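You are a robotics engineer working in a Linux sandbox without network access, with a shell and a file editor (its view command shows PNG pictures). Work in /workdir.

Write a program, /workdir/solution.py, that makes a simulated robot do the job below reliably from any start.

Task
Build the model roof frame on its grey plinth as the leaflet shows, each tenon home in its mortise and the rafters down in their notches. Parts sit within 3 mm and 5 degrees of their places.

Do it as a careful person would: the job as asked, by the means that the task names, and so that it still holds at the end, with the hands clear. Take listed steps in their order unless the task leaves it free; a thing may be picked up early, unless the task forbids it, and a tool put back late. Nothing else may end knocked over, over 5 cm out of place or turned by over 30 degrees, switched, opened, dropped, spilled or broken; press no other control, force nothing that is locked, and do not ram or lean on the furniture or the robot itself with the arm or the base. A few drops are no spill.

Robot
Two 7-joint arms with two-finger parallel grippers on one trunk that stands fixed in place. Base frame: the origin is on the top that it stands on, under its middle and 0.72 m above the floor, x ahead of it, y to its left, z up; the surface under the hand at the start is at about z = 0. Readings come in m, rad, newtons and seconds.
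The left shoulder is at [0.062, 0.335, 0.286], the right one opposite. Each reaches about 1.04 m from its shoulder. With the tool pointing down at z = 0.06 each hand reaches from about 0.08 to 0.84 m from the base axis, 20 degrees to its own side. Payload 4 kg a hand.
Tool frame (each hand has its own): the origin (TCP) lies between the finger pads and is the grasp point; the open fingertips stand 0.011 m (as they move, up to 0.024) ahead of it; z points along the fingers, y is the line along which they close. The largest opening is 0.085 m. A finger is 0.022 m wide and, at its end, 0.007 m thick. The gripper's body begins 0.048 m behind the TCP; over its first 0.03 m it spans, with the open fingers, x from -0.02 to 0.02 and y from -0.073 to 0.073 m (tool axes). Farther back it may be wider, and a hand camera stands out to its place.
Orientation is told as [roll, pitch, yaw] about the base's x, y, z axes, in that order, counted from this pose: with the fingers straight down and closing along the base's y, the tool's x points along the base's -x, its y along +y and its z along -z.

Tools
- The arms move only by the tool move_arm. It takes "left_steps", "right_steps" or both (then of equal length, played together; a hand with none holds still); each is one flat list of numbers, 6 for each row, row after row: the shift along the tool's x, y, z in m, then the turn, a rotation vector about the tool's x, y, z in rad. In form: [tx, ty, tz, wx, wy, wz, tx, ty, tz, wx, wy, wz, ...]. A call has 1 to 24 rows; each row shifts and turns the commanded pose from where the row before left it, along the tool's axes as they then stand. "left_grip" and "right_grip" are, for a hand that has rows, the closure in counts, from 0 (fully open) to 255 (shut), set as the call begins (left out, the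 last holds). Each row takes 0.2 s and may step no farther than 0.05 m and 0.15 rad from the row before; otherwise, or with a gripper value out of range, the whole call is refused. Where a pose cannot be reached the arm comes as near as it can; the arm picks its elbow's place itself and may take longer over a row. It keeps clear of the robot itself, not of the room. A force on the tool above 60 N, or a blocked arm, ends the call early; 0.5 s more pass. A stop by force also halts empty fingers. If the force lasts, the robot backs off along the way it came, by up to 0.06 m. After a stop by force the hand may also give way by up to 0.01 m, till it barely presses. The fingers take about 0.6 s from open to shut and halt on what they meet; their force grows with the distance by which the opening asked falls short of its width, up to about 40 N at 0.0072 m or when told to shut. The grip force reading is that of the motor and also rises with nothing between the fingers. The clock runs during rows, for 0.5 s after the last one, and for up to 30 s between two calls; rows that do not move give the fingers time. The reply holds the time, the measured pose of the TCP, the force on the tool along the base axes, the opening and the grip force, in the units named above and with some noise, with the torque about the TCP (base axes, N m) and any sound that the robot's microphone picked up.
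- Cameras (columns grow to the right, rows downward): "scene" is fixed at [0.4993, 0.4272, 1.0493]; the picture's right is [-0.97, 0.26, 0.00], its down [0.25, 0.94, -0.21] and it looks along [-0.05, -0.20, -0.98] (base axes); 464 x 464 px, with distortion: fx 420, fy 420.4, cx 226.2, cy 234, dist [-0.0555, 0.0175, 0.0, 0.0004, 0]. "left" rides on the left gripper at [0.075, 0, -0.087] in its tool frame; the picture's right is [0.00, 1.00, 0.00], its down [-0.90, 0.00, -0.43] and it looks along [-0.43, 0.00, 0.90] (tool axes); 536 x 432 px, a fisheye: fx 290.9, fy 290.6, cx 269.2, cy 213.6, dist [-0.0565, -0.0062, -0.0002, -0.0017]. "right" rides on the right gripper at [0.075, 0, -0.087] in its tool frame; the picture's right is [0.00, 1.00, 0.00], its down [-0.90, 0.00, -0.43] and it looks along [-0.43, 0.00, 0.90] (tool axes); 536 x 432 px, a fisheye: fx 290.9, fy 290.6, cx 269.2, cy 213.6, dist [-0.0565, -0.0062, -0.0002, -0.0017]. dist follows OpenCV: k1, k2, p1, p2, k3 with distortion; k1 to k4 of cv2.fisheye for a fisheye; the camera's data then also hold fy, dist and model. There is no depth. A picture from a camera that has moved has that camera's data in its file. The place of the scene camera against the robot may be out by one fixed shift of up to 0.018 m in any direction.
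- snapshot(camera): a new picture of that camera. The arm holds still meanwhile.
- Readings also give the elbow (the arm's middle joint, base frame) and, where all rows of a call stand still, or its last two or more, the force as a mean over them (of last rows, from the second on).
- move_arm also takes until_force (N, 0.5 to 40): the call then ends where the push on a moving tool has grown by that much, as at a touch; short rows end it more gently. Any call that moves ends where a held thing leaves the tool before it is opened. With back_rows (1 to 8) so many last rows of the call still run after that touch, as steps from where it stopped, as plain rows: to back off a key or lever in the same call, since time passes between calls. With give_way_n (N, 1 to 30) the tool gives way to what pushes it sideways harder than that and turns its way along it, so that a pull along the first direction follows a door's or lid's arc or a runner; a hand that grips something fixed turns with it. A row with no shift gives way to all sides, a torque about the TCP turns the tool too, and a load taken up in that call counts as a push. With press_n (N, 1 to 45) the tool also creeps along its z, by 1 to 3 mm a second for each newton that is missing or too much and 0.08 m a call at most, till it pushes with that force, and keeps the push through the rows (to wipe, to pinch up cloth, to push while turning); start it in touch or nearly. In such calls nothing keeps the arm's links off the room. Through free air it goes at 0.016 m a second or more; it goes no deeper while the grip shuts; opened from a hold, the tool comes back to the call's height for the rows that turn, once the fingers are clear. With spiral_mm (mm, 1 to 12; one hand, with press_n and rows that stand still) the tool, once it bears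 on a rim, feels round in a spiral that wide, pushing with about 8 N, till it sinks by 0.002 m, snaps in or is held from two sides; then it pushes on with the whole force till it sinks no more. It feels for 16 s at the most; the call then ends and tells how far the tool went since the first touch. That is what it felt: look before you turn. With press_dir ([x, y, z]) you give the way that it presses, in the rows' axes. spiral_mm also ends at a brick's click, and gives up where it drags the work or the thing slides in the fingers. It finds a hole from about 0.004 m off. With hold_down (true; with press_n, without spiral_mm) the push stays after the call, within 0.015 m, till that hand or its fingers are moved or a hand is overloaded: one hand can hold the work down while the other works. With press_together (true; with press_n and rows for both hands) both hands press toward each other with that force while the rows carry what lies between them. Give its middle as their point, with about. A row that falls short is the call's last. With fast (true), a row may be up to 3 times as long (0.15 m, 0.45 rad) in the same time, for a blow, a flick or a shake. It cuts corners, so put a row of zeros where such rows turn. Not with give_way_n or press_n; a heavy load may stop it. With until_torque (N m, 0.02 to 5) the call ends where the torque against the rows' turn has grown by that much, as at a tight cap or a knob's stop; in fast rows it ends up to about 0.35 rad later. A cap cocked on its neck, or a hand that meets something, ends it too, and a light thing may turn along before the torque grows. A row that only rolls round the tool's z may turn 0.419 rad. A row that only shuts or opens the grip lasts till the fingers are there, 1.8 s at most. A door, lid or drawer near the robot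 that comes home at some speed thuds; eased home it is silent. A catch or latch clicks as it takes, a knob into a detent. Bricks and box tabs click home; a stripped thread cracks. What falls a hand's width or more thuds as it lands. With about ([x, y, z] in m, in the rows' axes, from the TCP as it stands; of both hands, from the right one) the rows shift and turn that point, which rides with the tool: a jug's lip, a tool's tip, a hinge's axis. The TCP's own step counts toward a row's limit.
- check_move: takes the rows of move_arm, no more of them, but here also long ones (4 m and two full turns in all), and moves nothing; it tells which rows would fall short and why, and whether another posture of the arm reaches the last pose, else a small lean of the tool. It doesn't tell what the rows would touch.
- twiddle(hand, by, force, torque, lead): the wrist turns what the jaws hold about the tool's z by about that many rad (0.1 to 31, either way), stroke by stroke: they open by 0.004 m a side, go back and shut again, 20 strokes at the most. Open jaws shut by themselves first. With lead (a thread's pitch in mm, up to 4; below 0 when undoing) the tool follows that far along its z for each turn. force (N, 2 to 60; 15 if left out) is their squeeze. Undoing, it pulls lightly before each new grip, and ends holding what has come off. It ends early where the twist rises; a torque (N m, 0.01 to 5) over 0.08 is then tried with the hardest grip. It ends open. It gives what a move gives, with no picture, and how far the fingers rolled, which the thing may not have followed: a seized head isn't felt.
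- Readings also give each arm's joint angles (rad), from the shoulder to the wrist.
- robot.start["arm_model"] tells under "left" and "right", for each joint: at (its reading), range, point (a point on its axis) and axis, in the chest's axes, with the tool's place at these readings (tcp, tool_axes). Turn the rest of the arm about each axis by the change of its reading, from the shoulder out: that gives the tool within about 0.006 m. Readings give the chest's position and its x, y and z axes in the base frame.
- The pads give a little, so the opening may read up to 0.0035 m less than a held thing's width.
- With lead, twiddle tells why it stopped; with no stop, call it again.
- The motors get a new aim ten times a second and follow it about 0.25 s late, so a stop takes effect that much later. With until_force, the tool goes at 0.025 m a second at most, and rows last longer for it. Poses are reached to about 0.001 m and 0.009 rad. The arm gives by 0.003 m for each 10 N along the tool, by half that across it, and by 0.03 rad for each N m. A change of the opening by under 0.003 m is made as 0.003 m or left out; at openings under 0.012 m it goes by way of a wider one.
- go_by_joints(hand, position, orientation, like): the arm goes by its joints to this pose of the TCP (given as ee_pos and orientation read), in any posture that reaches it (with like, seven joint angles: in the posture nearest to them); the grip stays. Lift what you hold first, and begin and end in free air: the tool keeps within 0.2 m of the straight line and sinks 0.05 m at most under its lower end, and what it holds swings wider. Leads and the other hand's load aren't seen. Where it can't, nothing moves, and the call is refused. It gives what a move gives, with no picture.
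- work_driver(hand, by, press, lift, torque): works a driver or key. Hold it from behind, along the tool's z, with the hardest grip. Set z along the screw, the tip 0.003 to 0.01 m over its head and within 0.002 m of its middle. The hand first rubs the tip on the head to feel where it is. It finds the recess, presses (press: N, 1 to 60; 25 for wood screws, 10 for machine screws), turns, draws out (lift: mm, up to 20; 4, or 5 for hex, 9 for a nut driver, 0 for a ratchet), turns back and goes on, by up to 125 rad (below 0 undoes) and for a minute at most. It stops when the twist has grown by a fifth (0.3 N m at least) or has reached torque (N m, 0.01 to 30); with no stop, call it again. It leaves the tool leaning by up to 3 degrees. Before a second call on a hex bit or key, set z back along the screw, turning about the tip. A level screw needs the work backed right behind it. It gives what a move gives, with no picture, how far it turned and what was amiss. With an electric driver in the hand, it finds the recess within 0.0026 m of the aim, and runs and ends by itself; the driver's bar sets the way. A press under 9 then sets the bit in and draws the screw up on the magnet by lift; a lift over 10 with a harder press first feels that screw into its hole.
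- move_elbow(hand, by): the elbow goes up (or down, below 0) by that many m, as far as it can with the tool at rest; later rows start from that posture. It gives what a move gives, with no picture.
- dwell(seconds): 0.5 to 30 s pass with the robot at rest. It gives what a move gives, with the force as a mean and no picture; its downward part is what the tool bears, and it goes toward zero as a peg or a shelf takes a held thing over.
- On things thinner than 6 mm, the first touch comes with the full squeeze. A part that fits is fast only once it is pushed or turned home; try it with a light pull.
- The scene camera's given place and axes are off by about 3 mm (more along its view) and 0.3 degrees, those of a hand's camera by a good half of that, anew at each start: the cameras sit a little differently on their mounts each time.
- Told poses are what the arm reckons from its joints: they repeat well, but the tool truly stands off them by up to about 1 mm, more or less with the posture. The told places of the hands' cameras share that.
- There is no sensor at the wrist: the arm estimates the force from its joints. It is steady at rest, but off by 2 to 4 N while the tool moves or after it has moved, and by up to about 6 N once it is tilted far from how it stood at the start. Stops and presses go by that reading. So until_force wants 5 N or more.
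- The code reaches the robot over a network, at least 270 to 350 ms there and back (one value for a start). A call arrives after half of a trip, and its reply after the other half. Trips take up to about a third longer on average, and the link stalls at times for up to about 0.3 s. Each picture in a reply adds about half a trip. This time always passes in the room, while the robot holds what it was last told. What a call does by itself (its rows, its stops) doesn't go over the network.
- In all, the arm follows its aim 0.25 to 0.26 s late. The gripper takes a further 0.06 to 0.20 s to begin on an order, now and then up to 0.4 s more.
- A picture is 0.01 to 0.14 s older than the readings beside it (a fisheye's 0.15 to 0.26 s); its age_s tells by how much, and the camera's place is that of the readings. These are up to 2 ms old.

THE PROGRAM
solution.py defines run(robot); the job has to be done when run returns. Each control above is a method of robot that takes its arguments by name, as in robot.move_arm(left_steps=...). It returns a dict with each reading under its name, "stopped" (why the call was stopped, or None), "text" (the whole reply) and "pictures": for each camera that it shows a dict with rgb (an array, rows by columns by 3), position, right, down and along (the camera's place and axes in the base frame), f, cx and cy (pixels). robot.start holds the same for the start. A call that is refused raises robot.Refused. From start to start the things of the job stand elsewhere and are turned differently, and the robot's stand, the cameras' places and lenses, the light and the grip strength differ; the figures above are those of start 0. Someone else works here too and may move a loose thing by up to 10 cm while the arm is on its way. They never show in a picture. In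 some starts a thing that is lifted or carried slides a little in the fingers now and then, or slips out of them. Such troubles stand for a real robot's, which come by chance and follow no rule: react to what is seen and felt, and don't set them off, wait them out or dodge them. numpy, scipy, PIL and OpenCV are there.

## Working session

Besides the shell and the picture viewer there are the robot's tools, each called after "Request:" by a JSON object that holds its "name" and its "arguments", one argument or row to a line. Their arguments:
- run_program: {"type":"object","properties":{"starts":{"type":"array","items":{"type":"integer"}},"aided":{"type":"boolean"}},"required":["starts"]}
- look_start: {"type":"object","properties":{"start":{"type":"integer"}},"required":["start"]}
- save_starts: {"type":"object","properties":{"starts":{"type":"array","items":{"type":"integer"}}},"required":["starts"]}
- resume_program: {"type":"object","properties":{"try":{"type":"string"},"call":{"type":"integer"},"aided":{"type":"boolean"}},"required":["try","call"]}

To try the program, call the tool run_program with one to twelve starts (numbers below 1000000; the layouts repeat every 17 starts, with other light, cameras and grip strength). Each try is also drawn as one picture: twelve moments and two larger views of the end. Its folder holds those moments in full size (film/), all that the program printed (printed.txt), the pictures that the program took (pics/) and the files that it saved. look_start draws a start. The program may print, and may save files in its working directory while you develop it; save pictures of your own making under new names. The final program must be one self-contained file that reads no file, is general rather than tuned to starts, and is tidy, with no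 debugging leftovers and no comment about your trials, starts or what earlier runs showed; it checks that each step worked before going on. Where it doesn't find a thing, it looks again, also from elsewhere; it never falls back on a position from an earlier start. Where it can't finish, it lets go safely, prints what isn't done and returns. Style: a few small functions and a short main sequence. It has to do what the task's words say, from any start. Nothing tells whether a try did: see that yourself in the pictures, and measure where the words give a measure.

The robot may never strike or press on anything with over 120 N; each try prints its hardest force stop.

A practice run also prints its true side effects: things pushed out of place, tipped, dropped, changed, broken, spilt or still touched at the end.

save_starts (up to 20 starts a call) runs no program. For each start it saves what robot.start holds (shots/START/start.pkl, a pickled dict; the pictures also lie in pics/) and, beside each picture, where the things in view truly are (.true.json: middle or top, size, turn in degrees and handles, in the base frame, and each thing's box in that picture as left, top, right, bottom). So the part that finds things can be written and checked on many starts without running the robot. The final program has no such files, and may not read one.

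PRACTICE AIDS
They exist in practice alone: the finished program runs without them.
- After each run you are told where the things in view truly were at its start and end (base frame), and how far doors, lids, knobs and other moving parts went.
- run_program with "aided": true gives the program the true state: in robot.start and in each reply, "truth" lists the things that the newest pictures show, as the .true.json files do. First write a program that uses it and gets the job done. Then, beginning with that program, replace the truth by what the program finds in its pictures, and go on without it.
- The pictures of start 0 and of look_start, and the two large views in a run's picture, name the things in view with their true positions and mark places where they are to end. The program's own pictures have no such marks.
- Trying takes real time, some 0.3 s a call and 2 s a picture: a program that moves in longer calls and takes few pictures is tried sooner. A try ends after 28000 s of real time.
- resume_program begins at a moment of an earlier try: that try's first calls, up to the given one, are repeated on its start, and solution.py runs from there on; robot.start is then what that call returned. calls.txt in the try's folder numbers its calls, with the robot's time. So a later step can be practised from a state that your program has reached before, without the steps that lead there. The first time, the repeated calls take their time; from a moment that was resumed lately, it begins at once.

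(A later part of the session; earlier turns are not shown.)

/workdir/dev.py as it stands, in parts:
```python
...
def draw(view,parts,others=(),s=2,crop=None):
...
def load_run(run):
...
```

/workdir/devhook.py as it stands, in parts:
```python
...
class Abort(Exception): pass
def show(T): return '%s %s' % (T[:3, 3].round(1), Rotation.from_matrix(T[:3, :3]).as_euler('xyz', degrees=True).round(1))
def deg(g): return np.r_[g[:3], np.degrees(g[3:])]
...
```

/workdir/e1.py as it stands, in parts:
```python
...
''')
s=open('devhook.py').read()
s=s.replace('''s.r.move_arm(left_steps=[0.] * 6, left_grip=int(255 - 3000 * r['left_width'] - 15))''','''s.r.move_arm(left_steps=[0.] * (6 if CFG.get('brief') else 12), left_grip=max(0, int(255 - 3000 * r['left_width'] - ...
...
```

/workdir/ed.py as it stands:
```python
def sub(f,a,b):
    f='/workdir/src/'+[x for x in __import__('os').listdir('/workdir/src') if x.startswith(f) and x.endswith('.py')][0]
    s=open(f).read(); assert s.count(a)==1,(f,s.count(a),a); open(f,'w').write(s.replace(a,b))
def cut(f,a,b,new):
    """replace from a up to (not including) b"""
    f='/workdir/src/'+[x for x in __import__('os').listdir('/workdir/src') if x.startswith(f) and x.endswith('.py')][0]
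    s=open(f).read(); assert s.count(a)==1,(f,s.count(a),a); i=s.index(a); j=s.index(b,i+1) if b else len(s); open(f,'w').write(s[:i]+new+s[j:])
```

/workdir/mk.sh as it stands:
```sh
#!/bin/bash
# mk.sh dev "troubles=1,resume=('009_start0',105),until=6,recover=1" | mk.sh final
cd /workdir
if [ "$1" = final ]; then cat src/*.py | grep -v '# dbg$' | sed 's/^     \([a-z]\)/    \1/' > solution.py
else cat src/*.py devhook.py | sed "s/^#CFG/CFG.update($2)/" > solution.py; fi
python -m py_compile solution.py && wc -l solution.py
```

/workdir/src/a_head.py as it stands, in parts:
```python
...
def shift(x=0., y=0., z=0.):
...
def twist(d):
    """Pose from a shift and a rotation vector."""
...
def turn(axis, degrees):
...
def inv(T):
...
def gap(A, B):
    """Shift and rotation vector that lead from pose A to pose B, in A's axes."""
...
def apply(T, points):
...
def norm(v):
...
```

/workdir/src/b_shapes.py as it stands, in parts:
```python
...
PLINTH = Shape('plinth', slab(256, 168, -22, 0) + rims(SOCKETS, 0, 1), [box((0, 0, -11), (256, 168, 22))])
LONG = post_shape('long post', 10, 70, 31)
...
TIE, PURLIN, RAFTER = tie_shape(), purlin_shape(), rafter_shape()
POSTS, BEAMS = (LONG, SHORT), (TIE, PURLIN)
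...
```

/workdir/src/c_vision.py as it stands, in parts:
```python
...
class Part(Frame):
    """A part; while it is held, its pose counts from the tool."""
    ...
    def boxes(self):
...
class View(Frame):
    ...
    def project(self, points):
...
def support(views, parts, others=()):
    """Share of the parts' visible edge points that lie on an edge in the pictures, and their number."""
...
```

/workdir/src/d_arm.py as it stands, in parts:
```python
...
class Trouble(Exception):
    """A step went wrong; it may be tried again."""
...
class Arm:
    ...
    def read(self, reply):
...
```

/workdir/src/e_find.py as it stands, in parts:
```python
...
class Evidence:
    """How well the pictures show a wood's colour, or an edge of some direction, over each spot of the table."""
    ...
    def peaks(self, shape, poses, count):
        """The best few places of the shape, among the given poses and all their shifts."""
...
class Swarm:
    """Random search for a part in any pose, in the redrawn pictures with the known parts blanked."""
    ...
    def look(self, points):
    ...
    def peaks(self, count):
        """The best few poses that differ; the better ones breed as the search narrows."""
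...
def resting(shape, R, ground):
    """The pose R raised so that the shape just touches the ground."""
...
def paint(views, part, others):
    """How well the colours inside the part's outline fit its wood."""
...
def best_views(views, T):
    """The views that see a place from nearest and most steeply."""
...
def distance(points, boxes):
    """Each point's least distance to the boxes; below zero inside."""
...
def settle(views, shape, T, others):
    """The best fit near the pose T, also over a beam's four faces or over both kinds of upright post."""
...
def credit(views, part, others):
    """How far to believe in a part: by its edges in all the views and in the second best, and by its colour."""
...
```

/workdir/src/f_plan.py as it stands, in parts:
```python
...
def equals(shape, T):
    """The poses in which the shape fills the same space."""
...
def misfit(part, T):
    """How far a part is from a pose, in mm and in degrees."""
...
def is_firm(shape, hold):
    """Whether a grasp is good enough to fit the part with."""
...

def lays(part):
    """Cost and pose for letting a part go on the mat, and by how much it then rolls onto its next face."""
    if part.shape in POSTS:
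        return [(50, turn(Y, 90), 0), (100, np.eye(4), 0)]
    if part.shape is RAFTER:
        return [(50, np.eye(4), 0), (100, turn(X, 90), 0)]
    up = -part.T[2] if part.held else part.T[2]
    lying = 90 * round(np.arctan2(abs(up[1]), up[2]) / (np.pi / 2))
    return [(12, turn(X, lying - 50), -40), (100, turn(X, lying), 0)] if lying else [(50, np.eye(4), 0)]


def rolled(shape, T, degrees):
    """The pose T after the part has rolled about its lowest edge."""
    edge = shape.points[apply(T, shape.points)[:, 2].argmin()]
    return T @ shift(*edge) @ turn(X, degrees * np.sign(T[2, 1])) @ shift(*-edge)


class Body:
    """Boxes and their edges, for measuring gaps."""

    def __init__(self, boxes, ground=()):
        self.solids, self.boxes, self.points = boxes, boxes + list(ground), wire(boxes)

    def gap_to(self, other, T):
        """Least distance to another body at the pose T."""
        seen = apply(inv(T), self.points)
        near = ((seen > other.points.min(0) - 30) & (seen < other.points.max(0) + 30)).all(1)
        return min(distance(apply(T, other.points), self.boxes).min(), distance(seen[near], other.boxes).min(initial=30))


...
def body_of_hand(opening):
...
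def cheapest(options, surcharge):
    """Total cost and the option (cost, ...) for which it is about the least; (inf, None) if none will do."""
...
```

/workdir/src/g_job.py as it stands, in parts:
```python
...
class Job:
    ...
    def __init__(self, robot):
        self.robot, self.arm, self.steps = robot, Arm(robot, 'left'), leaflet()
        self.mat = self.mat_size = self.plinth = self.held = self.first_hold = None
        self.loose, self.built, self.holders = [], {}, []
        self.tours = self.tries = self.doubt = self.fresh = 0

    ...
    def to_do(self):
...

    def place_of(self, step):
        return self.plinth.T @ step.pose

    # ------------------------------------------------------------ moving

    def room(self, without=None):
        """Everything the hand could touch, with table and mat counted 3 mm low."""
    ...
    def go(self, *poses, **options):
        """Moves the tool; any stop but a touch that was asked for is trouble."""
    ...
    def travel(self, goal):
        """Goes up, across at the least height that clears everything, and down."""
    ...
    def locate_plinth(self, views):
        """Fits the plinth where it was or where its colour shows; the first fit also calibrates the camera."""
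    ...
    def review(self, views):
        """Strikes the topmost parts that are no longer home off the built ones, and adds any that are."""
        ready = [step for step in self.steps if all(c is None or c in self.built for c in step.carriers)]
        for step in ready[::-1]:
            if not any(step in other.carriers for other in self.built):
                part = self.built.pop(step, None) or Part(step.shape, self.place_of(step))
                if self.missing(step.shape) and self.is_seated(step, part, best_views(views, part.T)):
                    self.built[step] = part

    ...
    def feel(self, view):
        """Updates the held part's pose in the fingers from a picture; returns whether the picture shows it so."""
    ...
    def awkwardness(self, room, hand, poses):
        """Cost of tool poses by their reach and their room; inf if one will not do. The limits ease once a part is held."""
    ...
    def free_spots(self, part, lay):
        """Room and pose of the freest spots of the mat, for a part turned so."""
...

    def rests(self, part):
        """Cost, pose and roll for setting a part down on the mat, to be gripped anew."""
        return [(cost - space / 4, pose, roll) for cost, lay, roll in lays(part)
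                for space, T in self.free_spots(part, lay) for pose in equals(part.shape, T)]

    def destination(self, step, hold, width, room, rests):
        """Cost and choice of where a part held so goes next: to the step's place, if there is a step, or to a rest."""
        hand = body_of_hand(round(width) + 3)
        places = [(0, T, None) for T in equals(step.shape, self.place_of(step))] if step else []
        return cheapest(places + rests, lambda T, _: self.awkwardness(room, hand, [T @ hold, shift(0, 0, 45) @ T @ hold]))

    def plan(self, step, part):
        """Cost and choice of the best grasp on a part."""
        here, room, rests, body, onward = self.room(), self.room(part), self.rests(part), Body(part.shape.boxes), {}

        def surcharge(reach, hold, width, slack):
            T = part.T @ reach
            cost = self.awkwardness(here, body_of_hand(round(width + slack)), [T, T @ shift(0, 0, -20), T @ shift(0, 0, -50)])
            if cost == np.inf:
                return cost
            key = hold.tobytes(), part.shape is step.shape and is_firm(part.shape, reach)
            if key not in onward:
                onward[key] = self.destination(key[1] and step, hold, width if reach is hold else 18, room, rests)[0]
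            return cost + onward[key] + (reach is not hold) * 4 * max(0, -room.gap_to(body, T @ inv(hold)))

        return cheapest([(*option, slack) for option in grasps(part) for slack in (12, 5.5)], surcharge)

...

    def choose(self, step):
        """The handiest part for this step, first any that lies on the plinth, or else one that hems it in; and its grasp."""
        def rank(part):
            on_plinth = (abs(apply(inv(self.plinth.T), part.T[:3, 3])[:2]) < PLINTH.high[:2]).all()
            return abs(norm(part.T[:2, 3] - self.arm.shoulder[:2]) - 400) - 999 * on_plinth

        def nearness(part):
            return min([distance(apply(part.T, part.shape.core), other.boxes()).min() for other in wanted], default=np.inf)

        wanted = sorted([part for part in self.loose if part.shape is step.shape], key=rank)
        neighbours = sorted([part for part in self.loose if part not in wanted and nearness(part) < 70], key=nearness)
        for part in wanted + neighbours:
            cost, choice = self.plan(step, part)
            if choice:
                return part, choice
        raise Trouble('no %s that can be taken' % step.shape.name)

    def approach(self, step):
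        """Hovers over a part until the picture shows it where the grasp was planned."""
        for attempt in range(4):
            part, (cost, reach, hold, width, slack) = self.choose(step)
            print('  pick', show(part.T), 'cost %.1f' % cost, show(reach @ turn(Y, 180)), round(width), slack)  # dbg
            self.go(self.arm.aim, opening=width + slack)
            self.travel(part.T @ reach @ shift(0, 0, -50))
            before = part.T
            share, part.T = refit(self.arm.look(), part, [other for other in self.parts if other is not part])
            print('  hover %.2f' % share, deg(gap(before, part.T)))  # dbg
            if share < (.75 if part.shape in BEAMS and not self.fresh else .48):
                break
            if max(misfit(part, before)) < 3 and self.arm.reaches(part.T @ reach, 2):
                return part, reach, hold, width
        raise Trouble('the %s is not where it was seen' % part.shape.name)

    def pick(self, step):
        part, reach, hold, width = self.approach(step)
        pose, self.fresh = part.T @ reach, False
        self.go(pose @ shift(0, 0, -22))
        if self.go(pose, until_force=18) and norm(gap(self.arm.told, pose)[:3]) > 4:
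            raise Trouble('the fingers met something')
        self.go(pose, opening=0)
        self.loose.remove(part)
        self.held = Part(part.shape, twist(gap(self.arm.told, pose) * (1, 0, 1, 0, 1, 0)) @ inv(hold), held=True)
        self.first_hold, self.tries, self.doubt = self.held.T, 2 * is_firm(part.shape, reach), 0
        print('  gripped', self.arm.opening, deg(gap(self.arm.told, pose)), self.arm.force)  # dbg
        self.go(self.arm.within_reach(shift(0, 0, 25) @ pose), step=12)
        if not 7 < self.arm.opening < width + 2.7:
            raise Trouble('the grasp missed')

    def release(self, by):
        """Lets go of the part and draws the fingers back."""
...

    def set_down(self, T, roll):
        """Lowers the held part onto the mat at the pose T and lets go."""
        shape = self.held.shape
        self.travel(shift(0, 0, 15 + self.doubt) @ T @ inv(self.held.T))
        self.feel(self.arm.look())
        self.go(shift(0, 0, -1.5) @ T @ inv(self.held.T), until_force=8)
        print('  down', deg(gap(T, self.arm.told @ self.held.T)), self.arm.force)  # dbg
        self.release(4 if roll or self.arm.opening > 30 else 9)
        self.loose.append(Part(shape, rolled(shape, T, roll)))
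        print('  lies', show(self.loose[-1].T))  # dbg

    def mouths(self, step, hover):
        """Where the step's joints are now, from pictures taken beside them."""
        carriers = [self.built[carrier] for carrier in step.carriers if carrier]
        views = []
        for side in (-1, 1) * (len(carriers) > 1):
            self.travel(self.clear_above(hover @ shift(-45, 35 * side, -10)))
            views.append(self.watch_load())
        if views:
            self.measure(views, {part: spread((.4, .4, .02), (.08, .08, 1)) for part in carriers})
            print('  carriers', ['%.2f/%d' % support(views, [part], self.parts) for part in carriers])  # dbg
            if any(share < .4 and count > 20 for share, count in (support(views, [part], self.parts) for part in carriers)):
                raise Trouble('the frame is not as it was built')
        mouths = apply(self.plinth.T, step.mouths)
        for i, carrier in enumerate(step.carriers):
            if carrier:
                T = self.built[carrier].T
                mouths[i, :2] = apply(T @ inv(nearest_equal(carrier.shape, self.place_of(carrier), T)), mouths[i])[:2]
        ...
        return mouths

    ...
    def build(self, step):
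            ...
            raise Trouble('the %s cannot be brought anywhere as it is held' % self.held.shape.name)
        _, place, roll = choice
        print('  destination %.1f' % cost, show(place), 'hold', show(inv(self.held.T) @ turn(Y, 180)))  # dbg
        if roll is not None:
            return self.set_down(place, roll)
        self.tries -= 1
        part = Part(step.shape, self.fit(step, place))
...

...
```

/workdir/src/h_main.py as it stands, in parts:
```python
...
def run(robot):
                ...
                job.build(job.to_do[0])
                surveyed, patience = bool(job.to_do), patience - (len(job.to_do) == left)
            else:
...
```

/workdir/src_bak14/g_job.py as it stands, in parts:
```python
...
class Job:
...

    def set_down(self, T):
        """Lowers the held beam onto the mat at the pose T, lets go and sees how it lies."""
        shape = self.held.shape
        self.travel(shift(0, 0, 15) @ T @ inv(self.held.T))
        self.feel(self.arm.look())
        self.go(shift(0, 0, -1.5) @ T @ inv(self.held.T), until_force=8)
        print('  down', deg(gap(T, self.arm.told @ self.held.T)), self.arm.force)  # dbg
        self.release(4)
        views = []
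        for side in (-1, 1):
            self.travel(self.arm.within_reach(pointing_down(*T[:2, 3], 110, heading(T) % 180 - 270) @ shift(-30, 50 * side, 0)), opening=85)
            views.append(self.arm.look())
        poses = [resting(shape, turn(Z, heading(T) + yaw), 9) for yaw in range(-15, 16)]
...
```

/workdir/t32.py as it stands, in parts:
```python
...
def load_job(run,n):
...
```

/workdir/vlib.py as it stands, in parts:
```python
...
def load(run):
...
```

View /workdir/runs/021_start47/film.png

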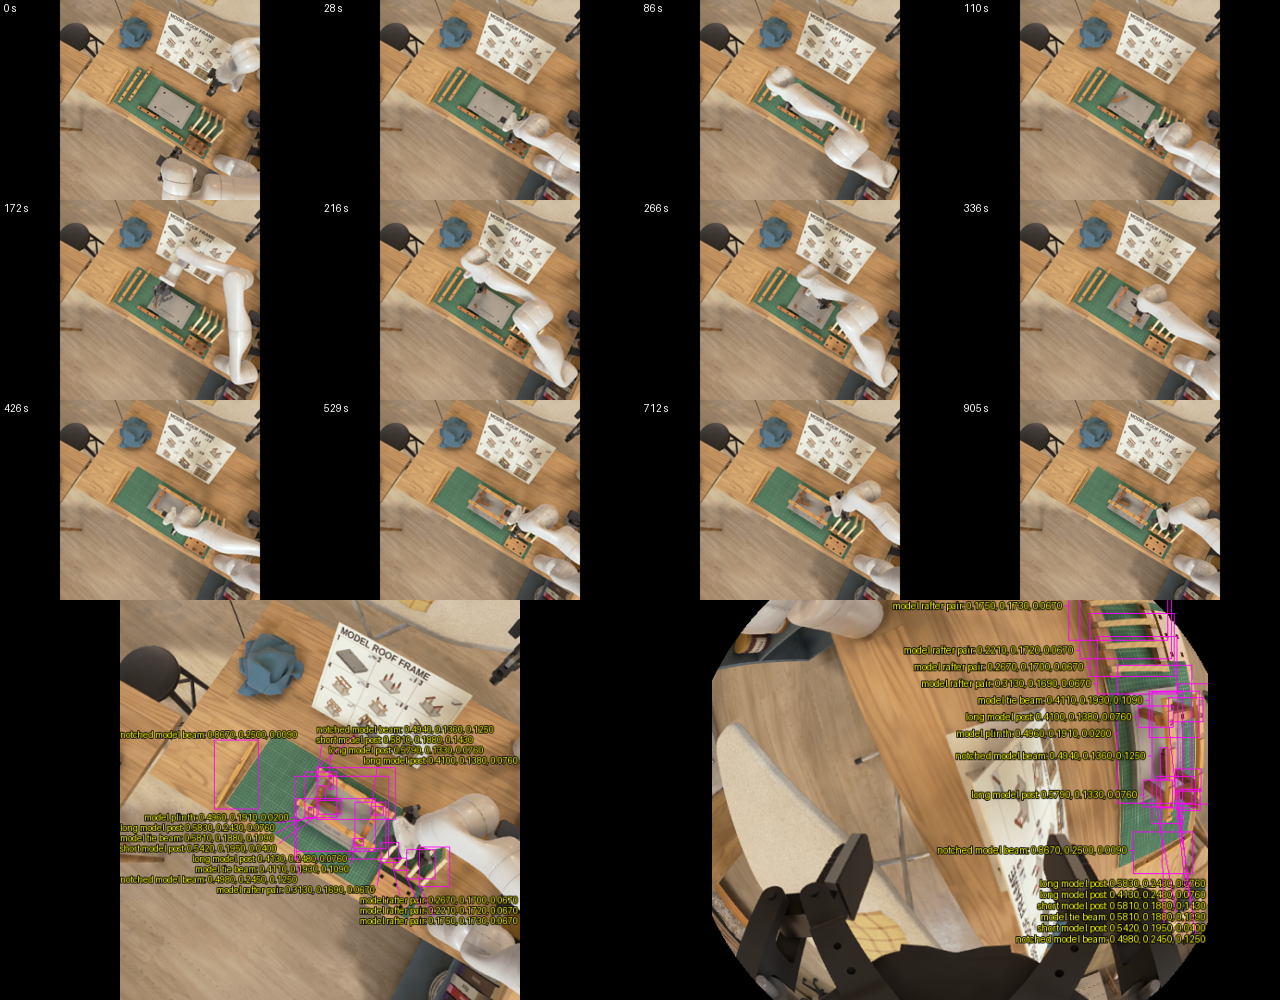

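```bash
cd /workdir; cat > e5.py <<'EOF'
from ed import *
cut('f','def lays(part):','class Body','''def lays(part):
    """Cost and pose for letting a part go on the mat. From a slant it falls onto its nearest face."""
    if part.shape in POSTS:
        return [(50, turn(Y, 90)), (90, turn(Y, 65)), (150, np.eye(4))]
    if part.shape is RAFTER:
        return [(50, np.eye(4)), (100, turn(X, 90))]
    up = -part.T[2] if part.held else part.T[2]
    lying = 90 * round(np.arctan2(abs(up[1]), up[2]) / (np.pi / 2))
    return [(12, turn(X, lying - 50)), (100, turn(X, lying))] if lying else [(50, np.eye(4))]


def fallen(shape, T):
    """The pose T after the part has tipped about its lowest edge onto its nearest face."""
    points = apply(T, shape.points)
    edge = points[points[:, 2].argmin()]
    up = max([*T[:3, :3].T, *-T[:3, :3].T], key=lambda axis: axis[2])
    tip = twist(np.r_[edge, Rotation.align_vectors(Z, up)[0].as_rotvec()])
    return resting(shape, tip @ shift(*-edge) @ T, edge[2])


''')
cut('g','    def rests(self, part):','    def plan(','''    def rests(self, part):
        """Cost and pose for setting a part down on the mat, to be gripped anew."""
        return [(cost - space / 4, pose, False) for cost, lay in lays(part)
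                for space, T in self.free_spots(part, lay) for pose in equals(part.shape, T)]

    def destination(self, step, hold, width, room, rests):
        """Cost and choice of where a part held so goes next: to the step's place, if there is a step, or to a rest."""
        hand = body_of_hand(round(width) + 3)
        places = [(0, T, True) for T in equals(step.shape, self.place_of(step))] if step else []
        return cheapest(places + rests, lambda T, _: self.awkwardness(room, hand, [T @ hold, shift(0, 0, 45) @ T @ hold]))

''')
sub('g','''key = hold.tobytes(), part.shape is step.shape and is_firm(part.shape, reach)''','''key = hold.tobytes(), part.shape is step.shape and part in self.loose and is_firm(part.shape, reach)''')
cut('g','    def choose(self, step):','    def approach','''    def choose(self, step):
        """The next part to take, and its grasp: one astray on the plinth, the handiest for the step, or one in their way."""
        def nearness(part):
            return min([distance(apply(part.T, part.shape.core), other.boxes()).min() for other in wanted], default=np.inf)

        astray = [part for part in self.loose if (abs(apply(inv(self.plinth.T), part.T[:3, 3])[:2]) < PLINTH.high[:2]).all()]
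        wanted = sorted(astray or [part for part in self.loose if part.shape is step.shape],
                        key=lambda part: abs(norm(part.T[:2, 3] - self.arm.shoulder[:2]) - 400))
        neighbours = sorted([part for part in self.loose if part not in wanted and nearness(part) < 70], key=nearness)
        topmost = [self.built[other] for other in self.steps[::-1] if astray and other in self.built and self.is_on_top(other)]
        for part in wanted + neighbours + topmost:
            choice = self.plan(step, part)[1]
            if choice:
                return part, choice
        raise Trouble('no %s that can be taken' % step.shape.name)

''')
sub('g','''    def place_of(self, step):
        return self.plinth.T @ step.pose
''','''    def place_of(self, step):
        return self.plinth.T @ step.pose

    def is_on_top(self, step):
        return not any(step in other.carriers for other in self.built)
''')
sub('g','''            if not any(step in other.carriers for other in self.built):
''','''            if self.is_on_top(step):
''')
sub('g','''        self.loose.remove(part)
        self.held =''','''        self.held =''')
sub('g','''        self.first_hold, self.tries, self.doubt = self.held.T, 2 * is_firm(part.shape, reach), 0
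''','''        self.first_hold, self.tries, self.doubt = self.held.T, 2 * (part in self.loose and is_firm(part.shape, reach)), 0
        self.loose = [other for other in self.loose if other is not part]
        self.built = {done: other for done, other in self.built.items() if other is not part}
''')
cut('g','    def set_down(','    def mouths','''    def set_down(self, T):
        """Lowers the held part onto the mat at the pose T and lets go."""
        part = Part(self.held.shape, fallen(self.held.shape, T))
        self.travel(shift(0, 0, 15 + self.doubt) @ T @ inv(self.held.T))
        self.feel(self.arm.look())
        self.go(shift(0, 0, -1.5) @ T @ inv(self.held.T), until_force=8)
        print('  down', deg(gap(T, self.arm.told @ self.held.T)), self.arm.force)  # dbg
        self.release(4 if part.shape in BEAMS and misfit(part, T)[1] > 10 or self.arm.opening > 30 else 9)
        self.loose.append(part)
        print('  lies', show(self.loose[-1].T))  # dbg

''')
sub('g','''        _, place, roll = choice
''','''        _, place, final = choice
''')
sub('g','''        if roll is not None:
            return self.set_down(place, roll)
''','''        if not final:
            return self.set_down(place)
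''')
sub('h',"patience - (len(job.to_do) == left)","patience - (len(job.to_do) >= left)")
s=open('devhook.py').read()
s=s.replace("def show(T): return","import warnings; warnings.filterwarnings('ignore', 'Gimbal')\ndef show(T): return")
open('devhook.py','w').write(s)
EOF
python e5.py; grep -n 'STEP 9' runs/021_start47/debug.txt | head -5; cat > t41.py <<'EOF'
from t32 import *
import time,warnings; warnings.filterwarnings('ignore')
for sh,T in ((TIE,shift(448,308,20.9)@turn(Z,180)@turn(X,-40)),(LONG,resting(LONG,turn(Z,30)@turn(Y,65)@turn(Z,90),9)),(RAFTER,resting(RAFTER,np.eye(4),9))): print(show(fallen(sh,T)))
job=load_job('021_start46',88); job.held.T=job.first_hold
c,ch=job.destination(None,inv(job.held.T),10,job.room(),job.rests(job.held)); print(c,show(ch[1]),show(ch[1]@inv(job.held.T)@turn(Y,180)))
job=load_job('018_start21',46); job.held.T=job.first_hold
c,ch=job.destination(None,inv(job.held.T),10,job.room(),job.rests(job.held)); print(c,show(ch[1]),show(ch[1]@inv(job.held.T)@turn(Y,180)))
S=sorted(pickle.load(open('runs/021_start47/saves.pkl','rb'))['saves']); print(S)
job=load_job('021_start47',S[-3])
for i in range(6):
    t=time.time(); part,(cost,reach,hold,w,sl)=job.choose(job.to_do[0]); print(part.shape.name,show(part.T),cost,show(part.T@reach@turn(Y,180)),time.time()-t)
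    if part in job.loose: break
    job.built={s:p for s,p in job.built.items() if p is not part}
EOF
python t41.py
```

```text
123:STEP 9 short post call 231 clock 479.1 real 963
131:STEP 9 short post call 242 clock 503.8 real 999
138:STEP 9 short post call 261 clock 531.5 real 1060
140:STEP 9 short post call 261 clock 531.5 real 1063
147:STEP 9 short post call 279 clock 588.1 real 1153
[448.   315.25  16.99] [  0.   0. 180.]
[ 6.33  3.66 18.  ] [ 90.   0. 120.]
[ 0.   0.  64.6] [0. 0. 0.]
80.3668922486957 [736.   262.    36.99] [-65.   0.  -0.] [736.   286.35  55.7 ] [-0.   44.84 90.  ]
81.181387343961 [655.39 171.52  36.99] [ 65.     0.   176.92] [656.46 199.9   50.23] [ 65.     0.03 177.  ]
[20, 31, 51, 71, 88, 105, 122, 145, 168, 191, 214, 231, 242, 261, 279, 298, 316, 335, 354, 372, 391]
short post [580.81 187.47 143.02] [-0.07  0.09 -2.07] 0.0 [580.86 187.51 175.02] [ 0.09  0.07 87.93] 8.7261061668396
notched beam [497.71 245.56 125.08] [  0.07  -0.09 178.3 ] -0.07692307692307665 [497.74 245.59 144.08] [  0.07  -0.09 178.3 ] 6.109818935394287
notched beam [493.47 136.28 125.23] [  0.07  -0.09 178.09] -0.07692307692307665 [493.5  136.3  144.23] [  0.07  -0.09 178.09] 5.82125449180603
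short post [541.08 195.35  40.34] [ 89.86  -0.87 -86.44] 20.0 [518.95 194.31  62.95] [   0.92   19.86 -176.12] 2.083869218826294
```

```bash
cd /workdir; ./mk.sh dev "troubles=6,resume=('021_start47',261),until=11"
```

```text
1558 solution.py
```

Request:
{"name": "resume_program", "arguments": {
  "try": "021_start47",
  "call": 261,
  "aided": true
}}

```text
start 47: the program ran to its end; ended at 945 s after 188 calls; force stops 0; side effects: none; picture: runs/022_start47/film.png
truly, at the start (base frame, m): model plinth middle [0.496, 0.191, 0.02], turned 178.0 degrees; long model post middle [0.294, 0.298, 0.067], turned 178.0 degrees; long model post middle [0.246, 0.3, 0.067], turned 178.0 degrees; long model post middle [0.198, 0.301, 0.067], turned 178.0 degrees; long model post middle [0.296, 0.346, 0.067], turned 178.0 degrees; model tie beam middle [0.606, 0.297, 0.017], turned -90.0 degrees; short model post middle [0.248, 0.348, 0.048], turned 178.0 degrees; model tie beam middle [0.408, 0.331, 0.017], turned -92.0 degrees; short model post middle [0.2, 0.349, 0.048], turned 178.0 degrees; notched model beam middle [0.867, 0.25, 0.009], turned 92.0 degrees; notched model beam middle [0.746, 0.161, 0.017], turned 87.0 degrees; notched model beam middle [0.798, 0.207, 0.017], turned -92.0 degrees; model rafter pair middle [0.313, 0.169, 0.067], turned 178.0 degrees; model rafter pair middle [0.267, 0.17, 0.067], turned 178.0 degrees; model rafter pair middle [0.221, 0.172, 0.067], turned 178.0 degrees; model rafter pair middle [0.175, 0.173, 0.067], turned 178.0 degrees
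truly, at the end (base frame, m): model plinth middle [0.496, 0.191, 0.02], turned 178.0 degrees; long model post middle [0.583, 0.243, 0.076], turned -92.0 degrees; long model post middle [0.413, 0.248, 0.076], turned 178.0 degrees; long model post middle [0.41, 0.138, 0.076], turned 178.0 degrees; long model post middle [0.58, 0.133, 0.076], turned 178.0 degrees; model tie beam middle [0.411, 0.193, 0.109], turned 178.0 degrees; short model post middle [0.582, 0.188, 0.143], turned 88.0 degrees; model tie beam middle [0.581, 0.188, 0.109], turned 178.0 degrees; short model post middle [0.412, 0.193, 0.143], turned 89.0 degrees; notched model beam middle [0.497, 0.191, 0.177], turned 178.0 degrees; notched model beam middle [0.498, 0.245, 0.125], turned 178.0 degrees; notched model beam middle [0.495, 0.136, 0.125], turned -2.0 degrees; model rafter pair middle [0.313, 0.169, 0.067], turned 178.0 degrees; model rafter pair middle [0.267, 0.17, 0.067], turned 178.0 degrees; model rafter pair middle [0.221, 0.172, 0.067], turned 178.0 degrees; model rafter pair middle [0.175, 0.173, 0.067], turned 178.0 degrees
aborted
real 738 cpu 120 calls 449 pics 58
```

```bash
cd /workdir; grep -E 'STEP|pick|Trouble|!!|lies' runs/022_start47/debug.txt | cut -c1-130; ./mk.sh dev "troubles=10,random=[(0,1,2,3),(4,5,6,7,10),(8,9,11,12,13,14)],seed=2"
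```

```text
STEP 9 short post call 261 clock 531.5 real 0
  pick [580.9 187.5 143.1] [-0.1  0.1 -2.8] cost 0.0 [-0. -0. 32.] [ 0. -0. 90.] 18 12
  lies [725.  268.9  18. ] [-90.    0.   -1.7]
STEP 8 short post call 274 clock 569.3 real 68
  pick [497.6 245.7 125.2] [  0.1  -0.1 178.3] cost -0.1 [-0.  0. 19.] [ 0. -0.  0.] 18 12
  lies [506.6 325.7  17. ] [  0.    0.  178.3]
STEP 7 notched beam call 288 clock 602.8 real 123
  pick [493.5 136.3 125.5] [  0.1  -0.1 178.1] cost -0.1 [-0.  0. 19.] [ 0. -0.  0.] 18 12
  lies [663.2 209.   17. ] [ 0.   0.  88.3]
STEP 6 notched beam call 301 clock 633.3 real 173
  pick [540.9 195.5  40. ] [-57.5  89.3 -53.8] cost 23.0 [-18.   0.   0.] [-180.   90.    0.] 18 12
  lies [721.5 151.3  18. ] [91.7 90.   0. ]
STEP 6 notched beam call 314 clock 663.7 real 217
  pick [506.6 325.7  17. ] [  0.    0.  178.3] cost -0.1 [-0.  0. 19.] [ 0. -0.  0.] 18 12
STEP 7 notched beam call 337 clock 707.4 real 292
  pick [663.2 209.   17. ] [ 0.   0.  88.3] cost -0.1 [-0.  0. 19.] [ 0. -0.  0.] 18 12
STEP 8 short post call 360 clock 753.7 real 393
  pick [725.  268.9  18. ] [-90.    0.   -1.7] cost 14.0 [ -0.  -15.4  32.4] [  0. -40.  90.] 18 12
  pick [723.8 264.4  17.2] [-89.8  -0.1  -1.1] cost 14.0 [ -0.  -15.4  32.4] [  0. -40.  90.] 18 12
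STEP 9 short post call 380 clock 797.1 real 475
  pick [721.5 151.3  18. ] [91.7 90.   0. ] cost 18.0 [-18.   0.  14.] [  0. -90.   0.] 18 12
  lies [722.4 179.3  18. ] [-178.3   90.     0. ]
STEP 9 short post call 394 clock 830.4 real 526
  pick [722.4 179.3  18. ] [-178.3   90.     0. ] cost 19.0 [-16.9   0.    6.2] [  0. -70.   0.] 18 12
STEP 10 notched beam call 412 clock 864.6 real 597
  pick [867.2 250.1   8.3] [90.1  0.  92. ] cost 15.0 [-0.  24.3 -6.5] [-105.    0.    0.] 20 5.5
  lies [686.3 313.1  17. ] [ -0.    0.  178.3]
STEP 10 notched beam call 425 clock 895.9 real 645
  pick [686.3 313.1  17. ] [ -0.    0.  178.3] cost -0.1 [-0.  0. 19.] [ 0. -0.  0.] 18 12
STEP 11 rafter pair call 449 clock 944.0 real 738
1558 solution.py
```

Request:
{"name": "run_program", "arguments": {
  "starts": [49,50],
  "aided": true
}}

```text
start 49: the program ran to its end; ended at 925 s after 335 calls; force stops 0; side effects: roof king0 is still touched; picture: runs/023_start49/film.png
truly, at the start (base frame, m): model plinth middle [0.505, 0.174, 0.02], turned 179.0 degrees; long model post middle [0.301, 0.278, 0.067], turned 179.0 degrees; long model post middle [0.253, 0.279, 0.067], turned 179.0 degrees; long model post middle [0.205, 0.279, 0.067], turned 179.0 degrees; long model post middle [0.302, 0.326, 0.067], turned 179.0 degrees; model tie beam middle [0.586, 0.298, 0.017], turned 76.0 degrees; short model post middle [0.254, 0.327, 0.048], turned 179.0 degrees; model tie beam middle [0.415, 0.312, 0.017], turned -91.0 degrees; short model post middle [0.206, 0.327, 0.048], turned 179.0 degrees; notched model beam middle [0.71, 0.196, 0.017], turned -91.0 degrees; notched model beam middle [0.758, 0.196, 0.017], turned -91.0 degrees; notched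 model beam middle [0.83, 0.153, 0.017], turned 78.0 degrees; model rafter pair middle [0.323, 0.149, 0.067], turned 179.0 degrees; model rafter pair middle [0.277, 0.149, 0.067], turned 179.0 degrees; model rafter pair middle [0.231, 0.15, 0.067], turned 179.0 degrees; model rafter pair middle [0.185, 0.151, 0.067], turned 179.0 degrees
truly, at the end (base frame, m): model plinth middle [0.505, 0.174, 0.02], turned 179.0 degrees; long model post middle [0.591, 0.228, 0.076], turned 179.0 degrees; long model post middle [0.421, 0.23, 0.076], turned 179.0 degrees; long model post middle [0.42, 0.121, 0.076], turned 180.0 degrees; long model post middle [0.59, 0.118, 0.076], turned 179.0 degrees; model tie beam middle [0.562, 0.317, 0.024], turned -42.0 degrees; short model post middle [0.445, 0.061, 0.226], turned 7.0 degrees; model tie beam middle [0.59, 0.174, 0.109], turned 179.0 degrees; short model post middle [0.584, 0.033, 0.009], turned 88.0 degrees; notched model beam middle [0.71, 0.196, 0.017], turned -91.0 degrees; notched model beam middle [0.758, 0.196, 0.017], turned -91.0 degrees; notched model beam middle [0.83, 0.154, 0.017], turned 78.0 degrees; model rafter pair middle [0.669, 0.177, 0.065], turned -1.0 degrees; model rafter pair middle [0.469, 0.374, 0.01], turned 87.0 degrees; model rafter pair middle [0.585, -0.002, 0.032], turned -91.0 degrees; model rafter pair middle [0.731, 0.301, 0.065], turned -91.0 degrees
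drops {2: 6, 5: 13, 9: 3}
Trouble: emulated slip at [0.2588, 0.2787, 0.1521]
Trouble: emulated slip at [0.5117, 0.2715, 0.1964]
Trouble: the grasp missed
Trouble: the rafter pair is not where it was seen
Trouble: out of reach
Trouble: out of reach
aborted
real 2213 cpu 1127 calls 335 pics 109

start 50: the program ran to its end; ended at 1096 s after 511 calls; force stops 0; side effects: none; picture: runs/023_start50/film.png
truly, at the start (base frame, m): model plinth middle [0.569, 0.165, 0.02], turned 177.0 degrees; long model post middle [0.37, 0.278, 0.067], turned 177.0 degrees; long model post middle [0.322, 0.28, 0.067], turned 177.0 degrees; long model post middle [0.274, 0.283, 0.067], turned 177.0 degrees; long model post middle [0.373, 0.326, 0.067], turned 177.0 degrees; model tie beam middle [0.667, 0.296, 0.017], turned -93.0 degrees; short model post middle [0.325, 0.328, 0.048], turned 177.0 degrees; model tie beam middle [0.506, 0.327, 0.017], turned -61.0 degrees; short model post middle [0.277, 0.331, 0.048], turned 177.0 degrees; notched model beam middle [0.775, 0.178, 0.017], turned -93.0 degrees; notched model beam middle [0.823, 0.175, 0.017], turned -93.0 degrees; notched model beam middle [0.921, 0.14, 0.015], turned 74.0 degrees; model rafter pair middle [0.386, 0.148, 0.067], turned 177.0 degrees; model rafter pair middle [0.34, 0.15, 0.067], turned 177.0 degrees; model rafter pair middle [0.294, 0.153, 0.067], turned 177.0 degrees; model rafter pair middle [0.248, 0.156, 0.067], turned 177.0 degrees
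truly, at the end (base frame, m): model plinth middle [0.569, 0.165, 0.02], turned 177.0 degrees; long model post middle [0.657, 0.215, 0.076], turned 177.0 degrees; long model post middle [0.651, 0.105, 0.076], turned 177.0 degrees; long model post middle [0.488, 0.224, 0.076], turned 87.0 degrees; long model post middle [0.481, 0.114, 0.076], turned -3.0 degrees; model tie beam middle [0.485, 0.169, 0.109], turned 177.0 degrees; short model post middle [0.655, 0.16, 0.143], turned -93.0 degrees; model tie beam middle [0.654, 0.16, 0.109], turned -3.0 degrees; short model post middle [0.485, 0.169, 0.143], turned 177.0 degrees; notched model beam middle [0.566, 0.11, 0.125], turned -3.0 degrees; notched model beam middle [0.573, 0.22, 0.125], turned -3.0 degrees; notched model beam middle [0.57, 0.165, 0.177], turned -3.0 degrees; model rafter pair middle [0.681, 0.159, 0.151], turned 177.0 degrees; model rafter pair middle [0.609, 0.163, 0.151], turned 177.0 degrees; model rafter pair middle [0.53, 0.167, 0.151], turned 177.0 degrees; model rafter pair middle [0.458, 0.171, 0.151], turned -3.0 degrees
drops {1: 17, 4: 9, 13: 12}
Trouble: emulated slip at [0.5012, 0.2249, 0.1543]
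Trouble: the long post is not where it was seen
Trouble: emulated slip at [0.5209, 0.3007, 0.1964]
Trouble: emulated slip at [0.4109, 0.1759, 0.3053]
The frame is built.
real 2151 cpu 462 calls 511 pics 185
```

```bash
cd /workdir; grep -v -E '^  seated|^    [0-9]+ \[|carriers|mouths|elbow' runs/023_start49/debug.txt | cut -c1-170 | awk '/STEP 5/{f=1} f' | sed -n '6,62p'; python tr.py 023_start49 tie | tail -8
```

```text
Trouble: emulated slip at [0.5117, 0.2715, 0.1964]
STEP 5 tie beam call 165 clock 347.6 real 649
survey 184 5 r0.81(322,148,67,t0) r0.81(229,150,67,t0) r0.78(275,149,67,t0) r0.74(183,150,67,t0) n0.94(710,196,16,t1) n0.88(830,154,16,t1) n0.87(758,196,17,t1) t0.69(701,
STEP 5 tie beam call 184 clock 378.2 real 767
  pick [701.6  39.2   7.3] [-96.9  -0.1  -0.5] cost 0.0 [  0.  -27.5   0. ] [-90.   0. 180.] 16 5.5
  hover 0.83 [ 9.93  1.35 -9.11 -0.36 -0.39  0.03]
  pick [711.5  29.9   7.1] [-97.3  -0.1  -0.1] cost 0.0 [  0.  -27.5   0. ] [-90.   0. 180.] 16 5.5
  hover 0.74 [15.01 -1.92 16.52 -0.14  0.61  0.01]
  pick [726.5  46.5   6.9] [-97.4  -0.1  -0.7] cost 7.5 [-56.2 -27.5   0. ] [-90.   0. 180.] 16 5.5
  hover 0.68 [-0.19 -0.11  0.63 -0.06  0.05  0.08]
  gripped 0.0 [-0.01 -0.19 -0.57 -0.07 -0.12 -0.04] [-2.1  0.4 -1. ]
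Trouble: the grasp missed
STEP 5 tie beam call 197 clock 460.8 real 866
survey 216 5 r0.82(322,148,66,t0) r0.77(182,150,66,t1) r0.73(275,149,66,t0) n0.94(710,196,16,t0) n0.92(758,196,16,t1) n0.88(829,154,17,t1) s0.73(205,327,49,t1) s0.72(253,
STEP 5 tie beam call 216 clock 491.7 real 973
  pick [275.7 149.4  66.8] [ 0.3 -0.1 88.9] cost 0.0 [-0.  0. 63.] [ 0. -0.  0.] 12 12
  hover 0.98 [ 0.61 -0.87  0.43 -0.28 -0.04  0.32]
  gripped 11.799999999999999 [-0.1   0.28  0.51 -0.    0.38 -0.13] [-0.4  0.3 -0.1]
  destination 38.0 [450.1 306.4  64.6] [  0.   0. 179.] hold [-0.1 -0.  63.4] [-0.  -0.4  0.1]
    feel 226 [0.72 0.49 0.45 0.72] [-0.17  0.15  2.66 -0.1  -1.15  0.56]
  down [-1.18 -1.38 15.89 -0.5   1.3   0.49] [-0.5  0.   0.9]
  lies [450.1 306.4  64.6] [  0.   0. 179.]
STEP 5 tie beam call 229 clock 549.7 real 1135
  pick [322.  148.7  66.9] [ 0.2 -0.1 89.1] cost 0.0 [-0.  0. 63.] [ 0. -0.  0.] 12 12
  hover 0.93 [ 0.48 -0.53  0.35 -0.14 -0.1  -0.01]
  gripped 11.799999999999999 [-0.31  0.3  -0.29  0.08  0.2  -0.28] [-0.6 -0.4 -0.3]
  destination 40.0 [667.8 176.5  64.6] [  0.   0. -91.] hold [-0.7  0.  62.6] [ 0.1 -0.4 -0.2]
  down [-0.29  0.52  0.52 -0.   -0.12 -0.07] [-0.8  0.1  2.5]
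  lies [667.8 176.5  64.6] [  0.   0. -91.]
STEP 5 tie beam call 243 clock 609.9 real 1311
  pick [229.4 149.6  66.6] [ 0.2 -0.2 88.9] cost 0.0 [-0.  0. 63.] [ 0. -0.  0.] 12 12
  hover 0.90 [ 0.82 -1.03  0.79 -0.32 -0.03  0.36]
  gripped 11.799999999999999 [-0.38  0.5  -0.48 -0.09 -0.37 -0.17] [ 0.3  0.3 -0.3]
  destination 40.6 [585.5  51.9  64.6] [  0.   0. 179.] hold [-0.9  0.1 62.2] [-0.1  0.3  0.3]
  down [-0.6  -0.55  1.08  0.02 -0.19  0.1 ] [-2.   0.8  3.3]
  lies [585.5  51.9  64.6] [  0.   0. 179.]
STEP 5 tie beam call 257 clock 669.7 real 1475
  pick [182.7 150.   66.3] [ 0.6 -0.1 88.6] cost 0.0 [-0.  0. 63.] [ 0. -0.  0.] 12 12
  hover 0.97 [ 0.93 -1.81  0.65 -0.54 -0.08  0.58]
  gripped 11.799999999999999 [ 0.07 -0.   -0.07 -0.2  -0.03  0.18] [-0.3  1.3  0.7]
    feel 265 [0.85 0.6  0.6  0.85] [ 0.19 -0.    1.85  0.04 -0.13 -0.13]
  destination 42.2 [730.  301.4  64.6] [  0.   0. 179.] hold [-0.1 -0.  61.1] [-0.  -0.1  0.1]
  down [-0.36  0.37  1.18 -0.01  0.02 -0.22] [-2.6  0.8  3.1]
  lies [730.  301.4  64.6] [  0.   0. 179.]
STEP 5 tie beam call 270 clock 727.7 real 1628
  pick [450.1 306.4  64.6] [  0.   0. 179.] cost 0.0 [-0.  0. 63.] [ 0. -0.  0.] 12 12
  hover 0.35 [-0.68 -0.34  0.08  0.43  0.09  0.06]
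Trouble: the rafter pair is not where it was seen
STEP 5 tie beam call 273 clock 763.2 real 1741
survey 292 5 r0.90(668,177,64,t0) r0.88(730,301,65,t0) n0.91(710,196,16,t1) n0.90(758,196,16,t1) n0.89(829,153,16,t2) s0.76(253,326,49,t0) s0.71(205,327,49,t1) r0.87(584,
STEP 5 tie beam call 292 clock 793.5 real 1887
  pick [205.8 327.3  49.2] [ 0.5  0.4 -0.3] cost 6.0 [ 9.  -0.  29.6] [  0. -30. 180.] 18 12
  hover 0.85 [ 0.02  0.16 -0.6  -0.19 -0.11 -0.73]
  gripped 18.1 [ 0.43 -0.6  -0.16 -0.18 -0.02 -0.22] [ 0.3 -0.7 -0.1]
  destination 83.2 [585.5  51.9  29.6] [  0. -65.  -1.] hold [ 8.8  0.2 29.3] [   0.   -30.2 -180. ]
    feel 302 [0.73 0.69 0.69 0.73] [-0.79 -0.02  1.04 -0.08 -0.13  0.02]
  down [ 0.7  -0.18 -0.32 -0.12 -0.39  0.19] [-1.9 -1.6  0.2]
145 310.3 model tie beam [590. 174. 153.] 179.0 0 tool [590.1 173.4 171.4]
147 313.7 model tie beam [591. 173. 138.] 179.0 4 tool [590.2 171.  155.9]
149 316.9 model tie beam [591. 174. 134.] 179.0 1 tool [590.2 173.6 151.9]
151 320.3 model tie beam [591. 174. 109.] 179.0 0 tool [590.4 173.4 127.1]
162 339.1 model tie beam [586. 298.  43.] 76.0 0 tool [567.3 303.3  61.8]
170 355.5 model tie beam [552. 316.  24.] -44.0 14 tool [392.3 276.3 195.5]
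226 544.5 model tie beam [558. 316.  24.] -42.0 14 tool [450.3 306.8 144.1]
232 586.2 model tie beam [562. 317.  24.] -42.0 14 tool [323.7 148.4 179.3]
```

```bash
cd /workdir; grep survey runs/023_start49/debug.txt | sed -n '3,9p' | grep -o 't[0-9.]*([^)]*)' | tr '\n' ' '; cat > t42.py <<'EOF'
from t31 import *
from t32 import load_job
import warnings; warnings.filterwarnings('ignore')
def tour(run,n,chk):
    d,arm,V=load_run(run); job=load_job(run,chk); W=[v for v in V if v.e['n']<=n][-8:]
    for v in W: v.mount=job.arm.mount
    job.locate_plinth(W); return job,W
if __name__=='__main__':
  for n in (184,216):
    job,W=tour('023_start49',n,n)
    ph=[p for p in job.loose if p.shape is TIE]; job.loose=[p for p in job.loose if p.shape is not TIE]
    E=Evidence(W); ims=[]
    for k in range(2):
        t=time.time(); G=Swarm(E,TIE,job.parts).peaks(12); print('swarm',time.time()-t)
        for T in G[:12]:
            p=settle(best_views(W,T),TIE,T,job.parts); print('  ',T[:3,3].round(),'%.2f'%credit(best_views(W,T),p,job.parts),end='')
        print()
    best=max((settle(best_views(W,T),TIE,T,job.parts) for s in (-14,14) for T in [shift(552,316,24)@turn(Z,46)@turn(Y,s),shift(552,316,24)@turn(Z,-44)@turn(Y,s)]),key=lambda p:credit(best_views(W,p.T),p,job.parts))
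    for p in [best]+ph:
        B=best_views(W,p.T); print(show(p.T),'%.2f paint %.2f'%(credit(B,p,job.parts),paint(B,p,job.parts)),['%.2f/%d'%support([v],[p],job.parts) for v in B])
        u,v=B[0].project(p.T[:3,3]).astype(int); u=np.clip(u,120,416); v=np.clip(v,120,312); ims.append(draw(B[0],[p],job.parts,2,(u-120,v-120,u+120,v+120)))
    cv2.imwrite('v/a%d.png'%n,np.hstack(ims))
  cv2.imwrite('v/a.png',np.vstack([cv2.imread('v/a%d.png'%n) for n in (184,216)]))
EOF
python t42.py
```

```text
t0.69(701,39,7,t97) t0.64(255,270,15,t90) t0.62(242,271,15,t96) swarm 12.462586879730225
   [264. 223.  28.] 0.34   [254. 223.  17.] 0.33   [263. 222.  24.] 0.38   [262. 222.  22.] 0.38   [265. 223.  29.] 0.30   [250. 222.  17.] 0.45   [238. 223.  23.] 0.47   [246. 222.  16.] 0.37   [264. 224.  25.] 0.36   [244. 222.  19.] 0.22   [241. 222.  19.] 0.38   [235. 223.  20.] 0.37
swarm 12.037421941757202
   [264. 222.  26.] 0.35   [264. 223.  27.] 0.32   [242. 223.  20.] 0.31   [265. 223.  30.] 0.33   [242. 223.  17.] 0.29   [266. 230.  38.] 0.30   [246. 222.  20.] 0.36   [267. 230.  33.] 0.35   [264. 223.  27.] 0.35   [236. 223.  21.] 0.37   [246. 222.  21.] 0.39   [266. 230.  30.] 0.33
[551.39 316.24  25.53] [-3.16 11.92 45.96] 0.50 paint 0.22 ['0.48/150', '0.60/105', '0.60/42', '0.42/92']
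[701.61  39.18   7.28] [-96.9   -0.14  -0.46] 0.69 paint 0.58 ['0.84/115', '0.33/91', '0.36/45', '0.80/109']
swarm 11.751278162002563
   [242. 219.  15.] 0.30   [250. 221.  24.] 0.30   [245. 220.  19.] 0.38   [245. 220.  18.] 0.31   [251. 222.  28.] 0.29   [250. 219.  17.] 0.36   [247. 222.  25.] 0.26   [245. 223.  28.] 0.34   [247. 220.  20.] 0.32   [234. 220.  18.] 0.39   [240. 222.  24.] 0.43   [249. 220.  18.] 0.29
swarm 11.947679281234741
   [265. 225.  36.] 0.32   [260. 221.  22.] 0.31   [265. 223.  28.] 0.26   [265. 223.  32.] 0.28   [266. 225.  39.] 0.37   [266. 228.  34.] 0.30   [245. 220.  18.] 0.30   [266. 225.  36.] 0.33   [263. 222.  30.] 0.33   [267. 220.  17.] 0.35   [265. 225.  29.] 0.34
[551.62 316.65  24.56] [-8.37 10.51 44.71] 0.91 paint 0.21 ['0.83/100', '0.94/129', '0.98/120', '0.93/130']
[255.97 270.49  15.6 ] [90.44  1.47 -0.82] 0.64 paint 0.67 ['0.82/38', '0.50/82', '0.71/145', '0.45/104']
```

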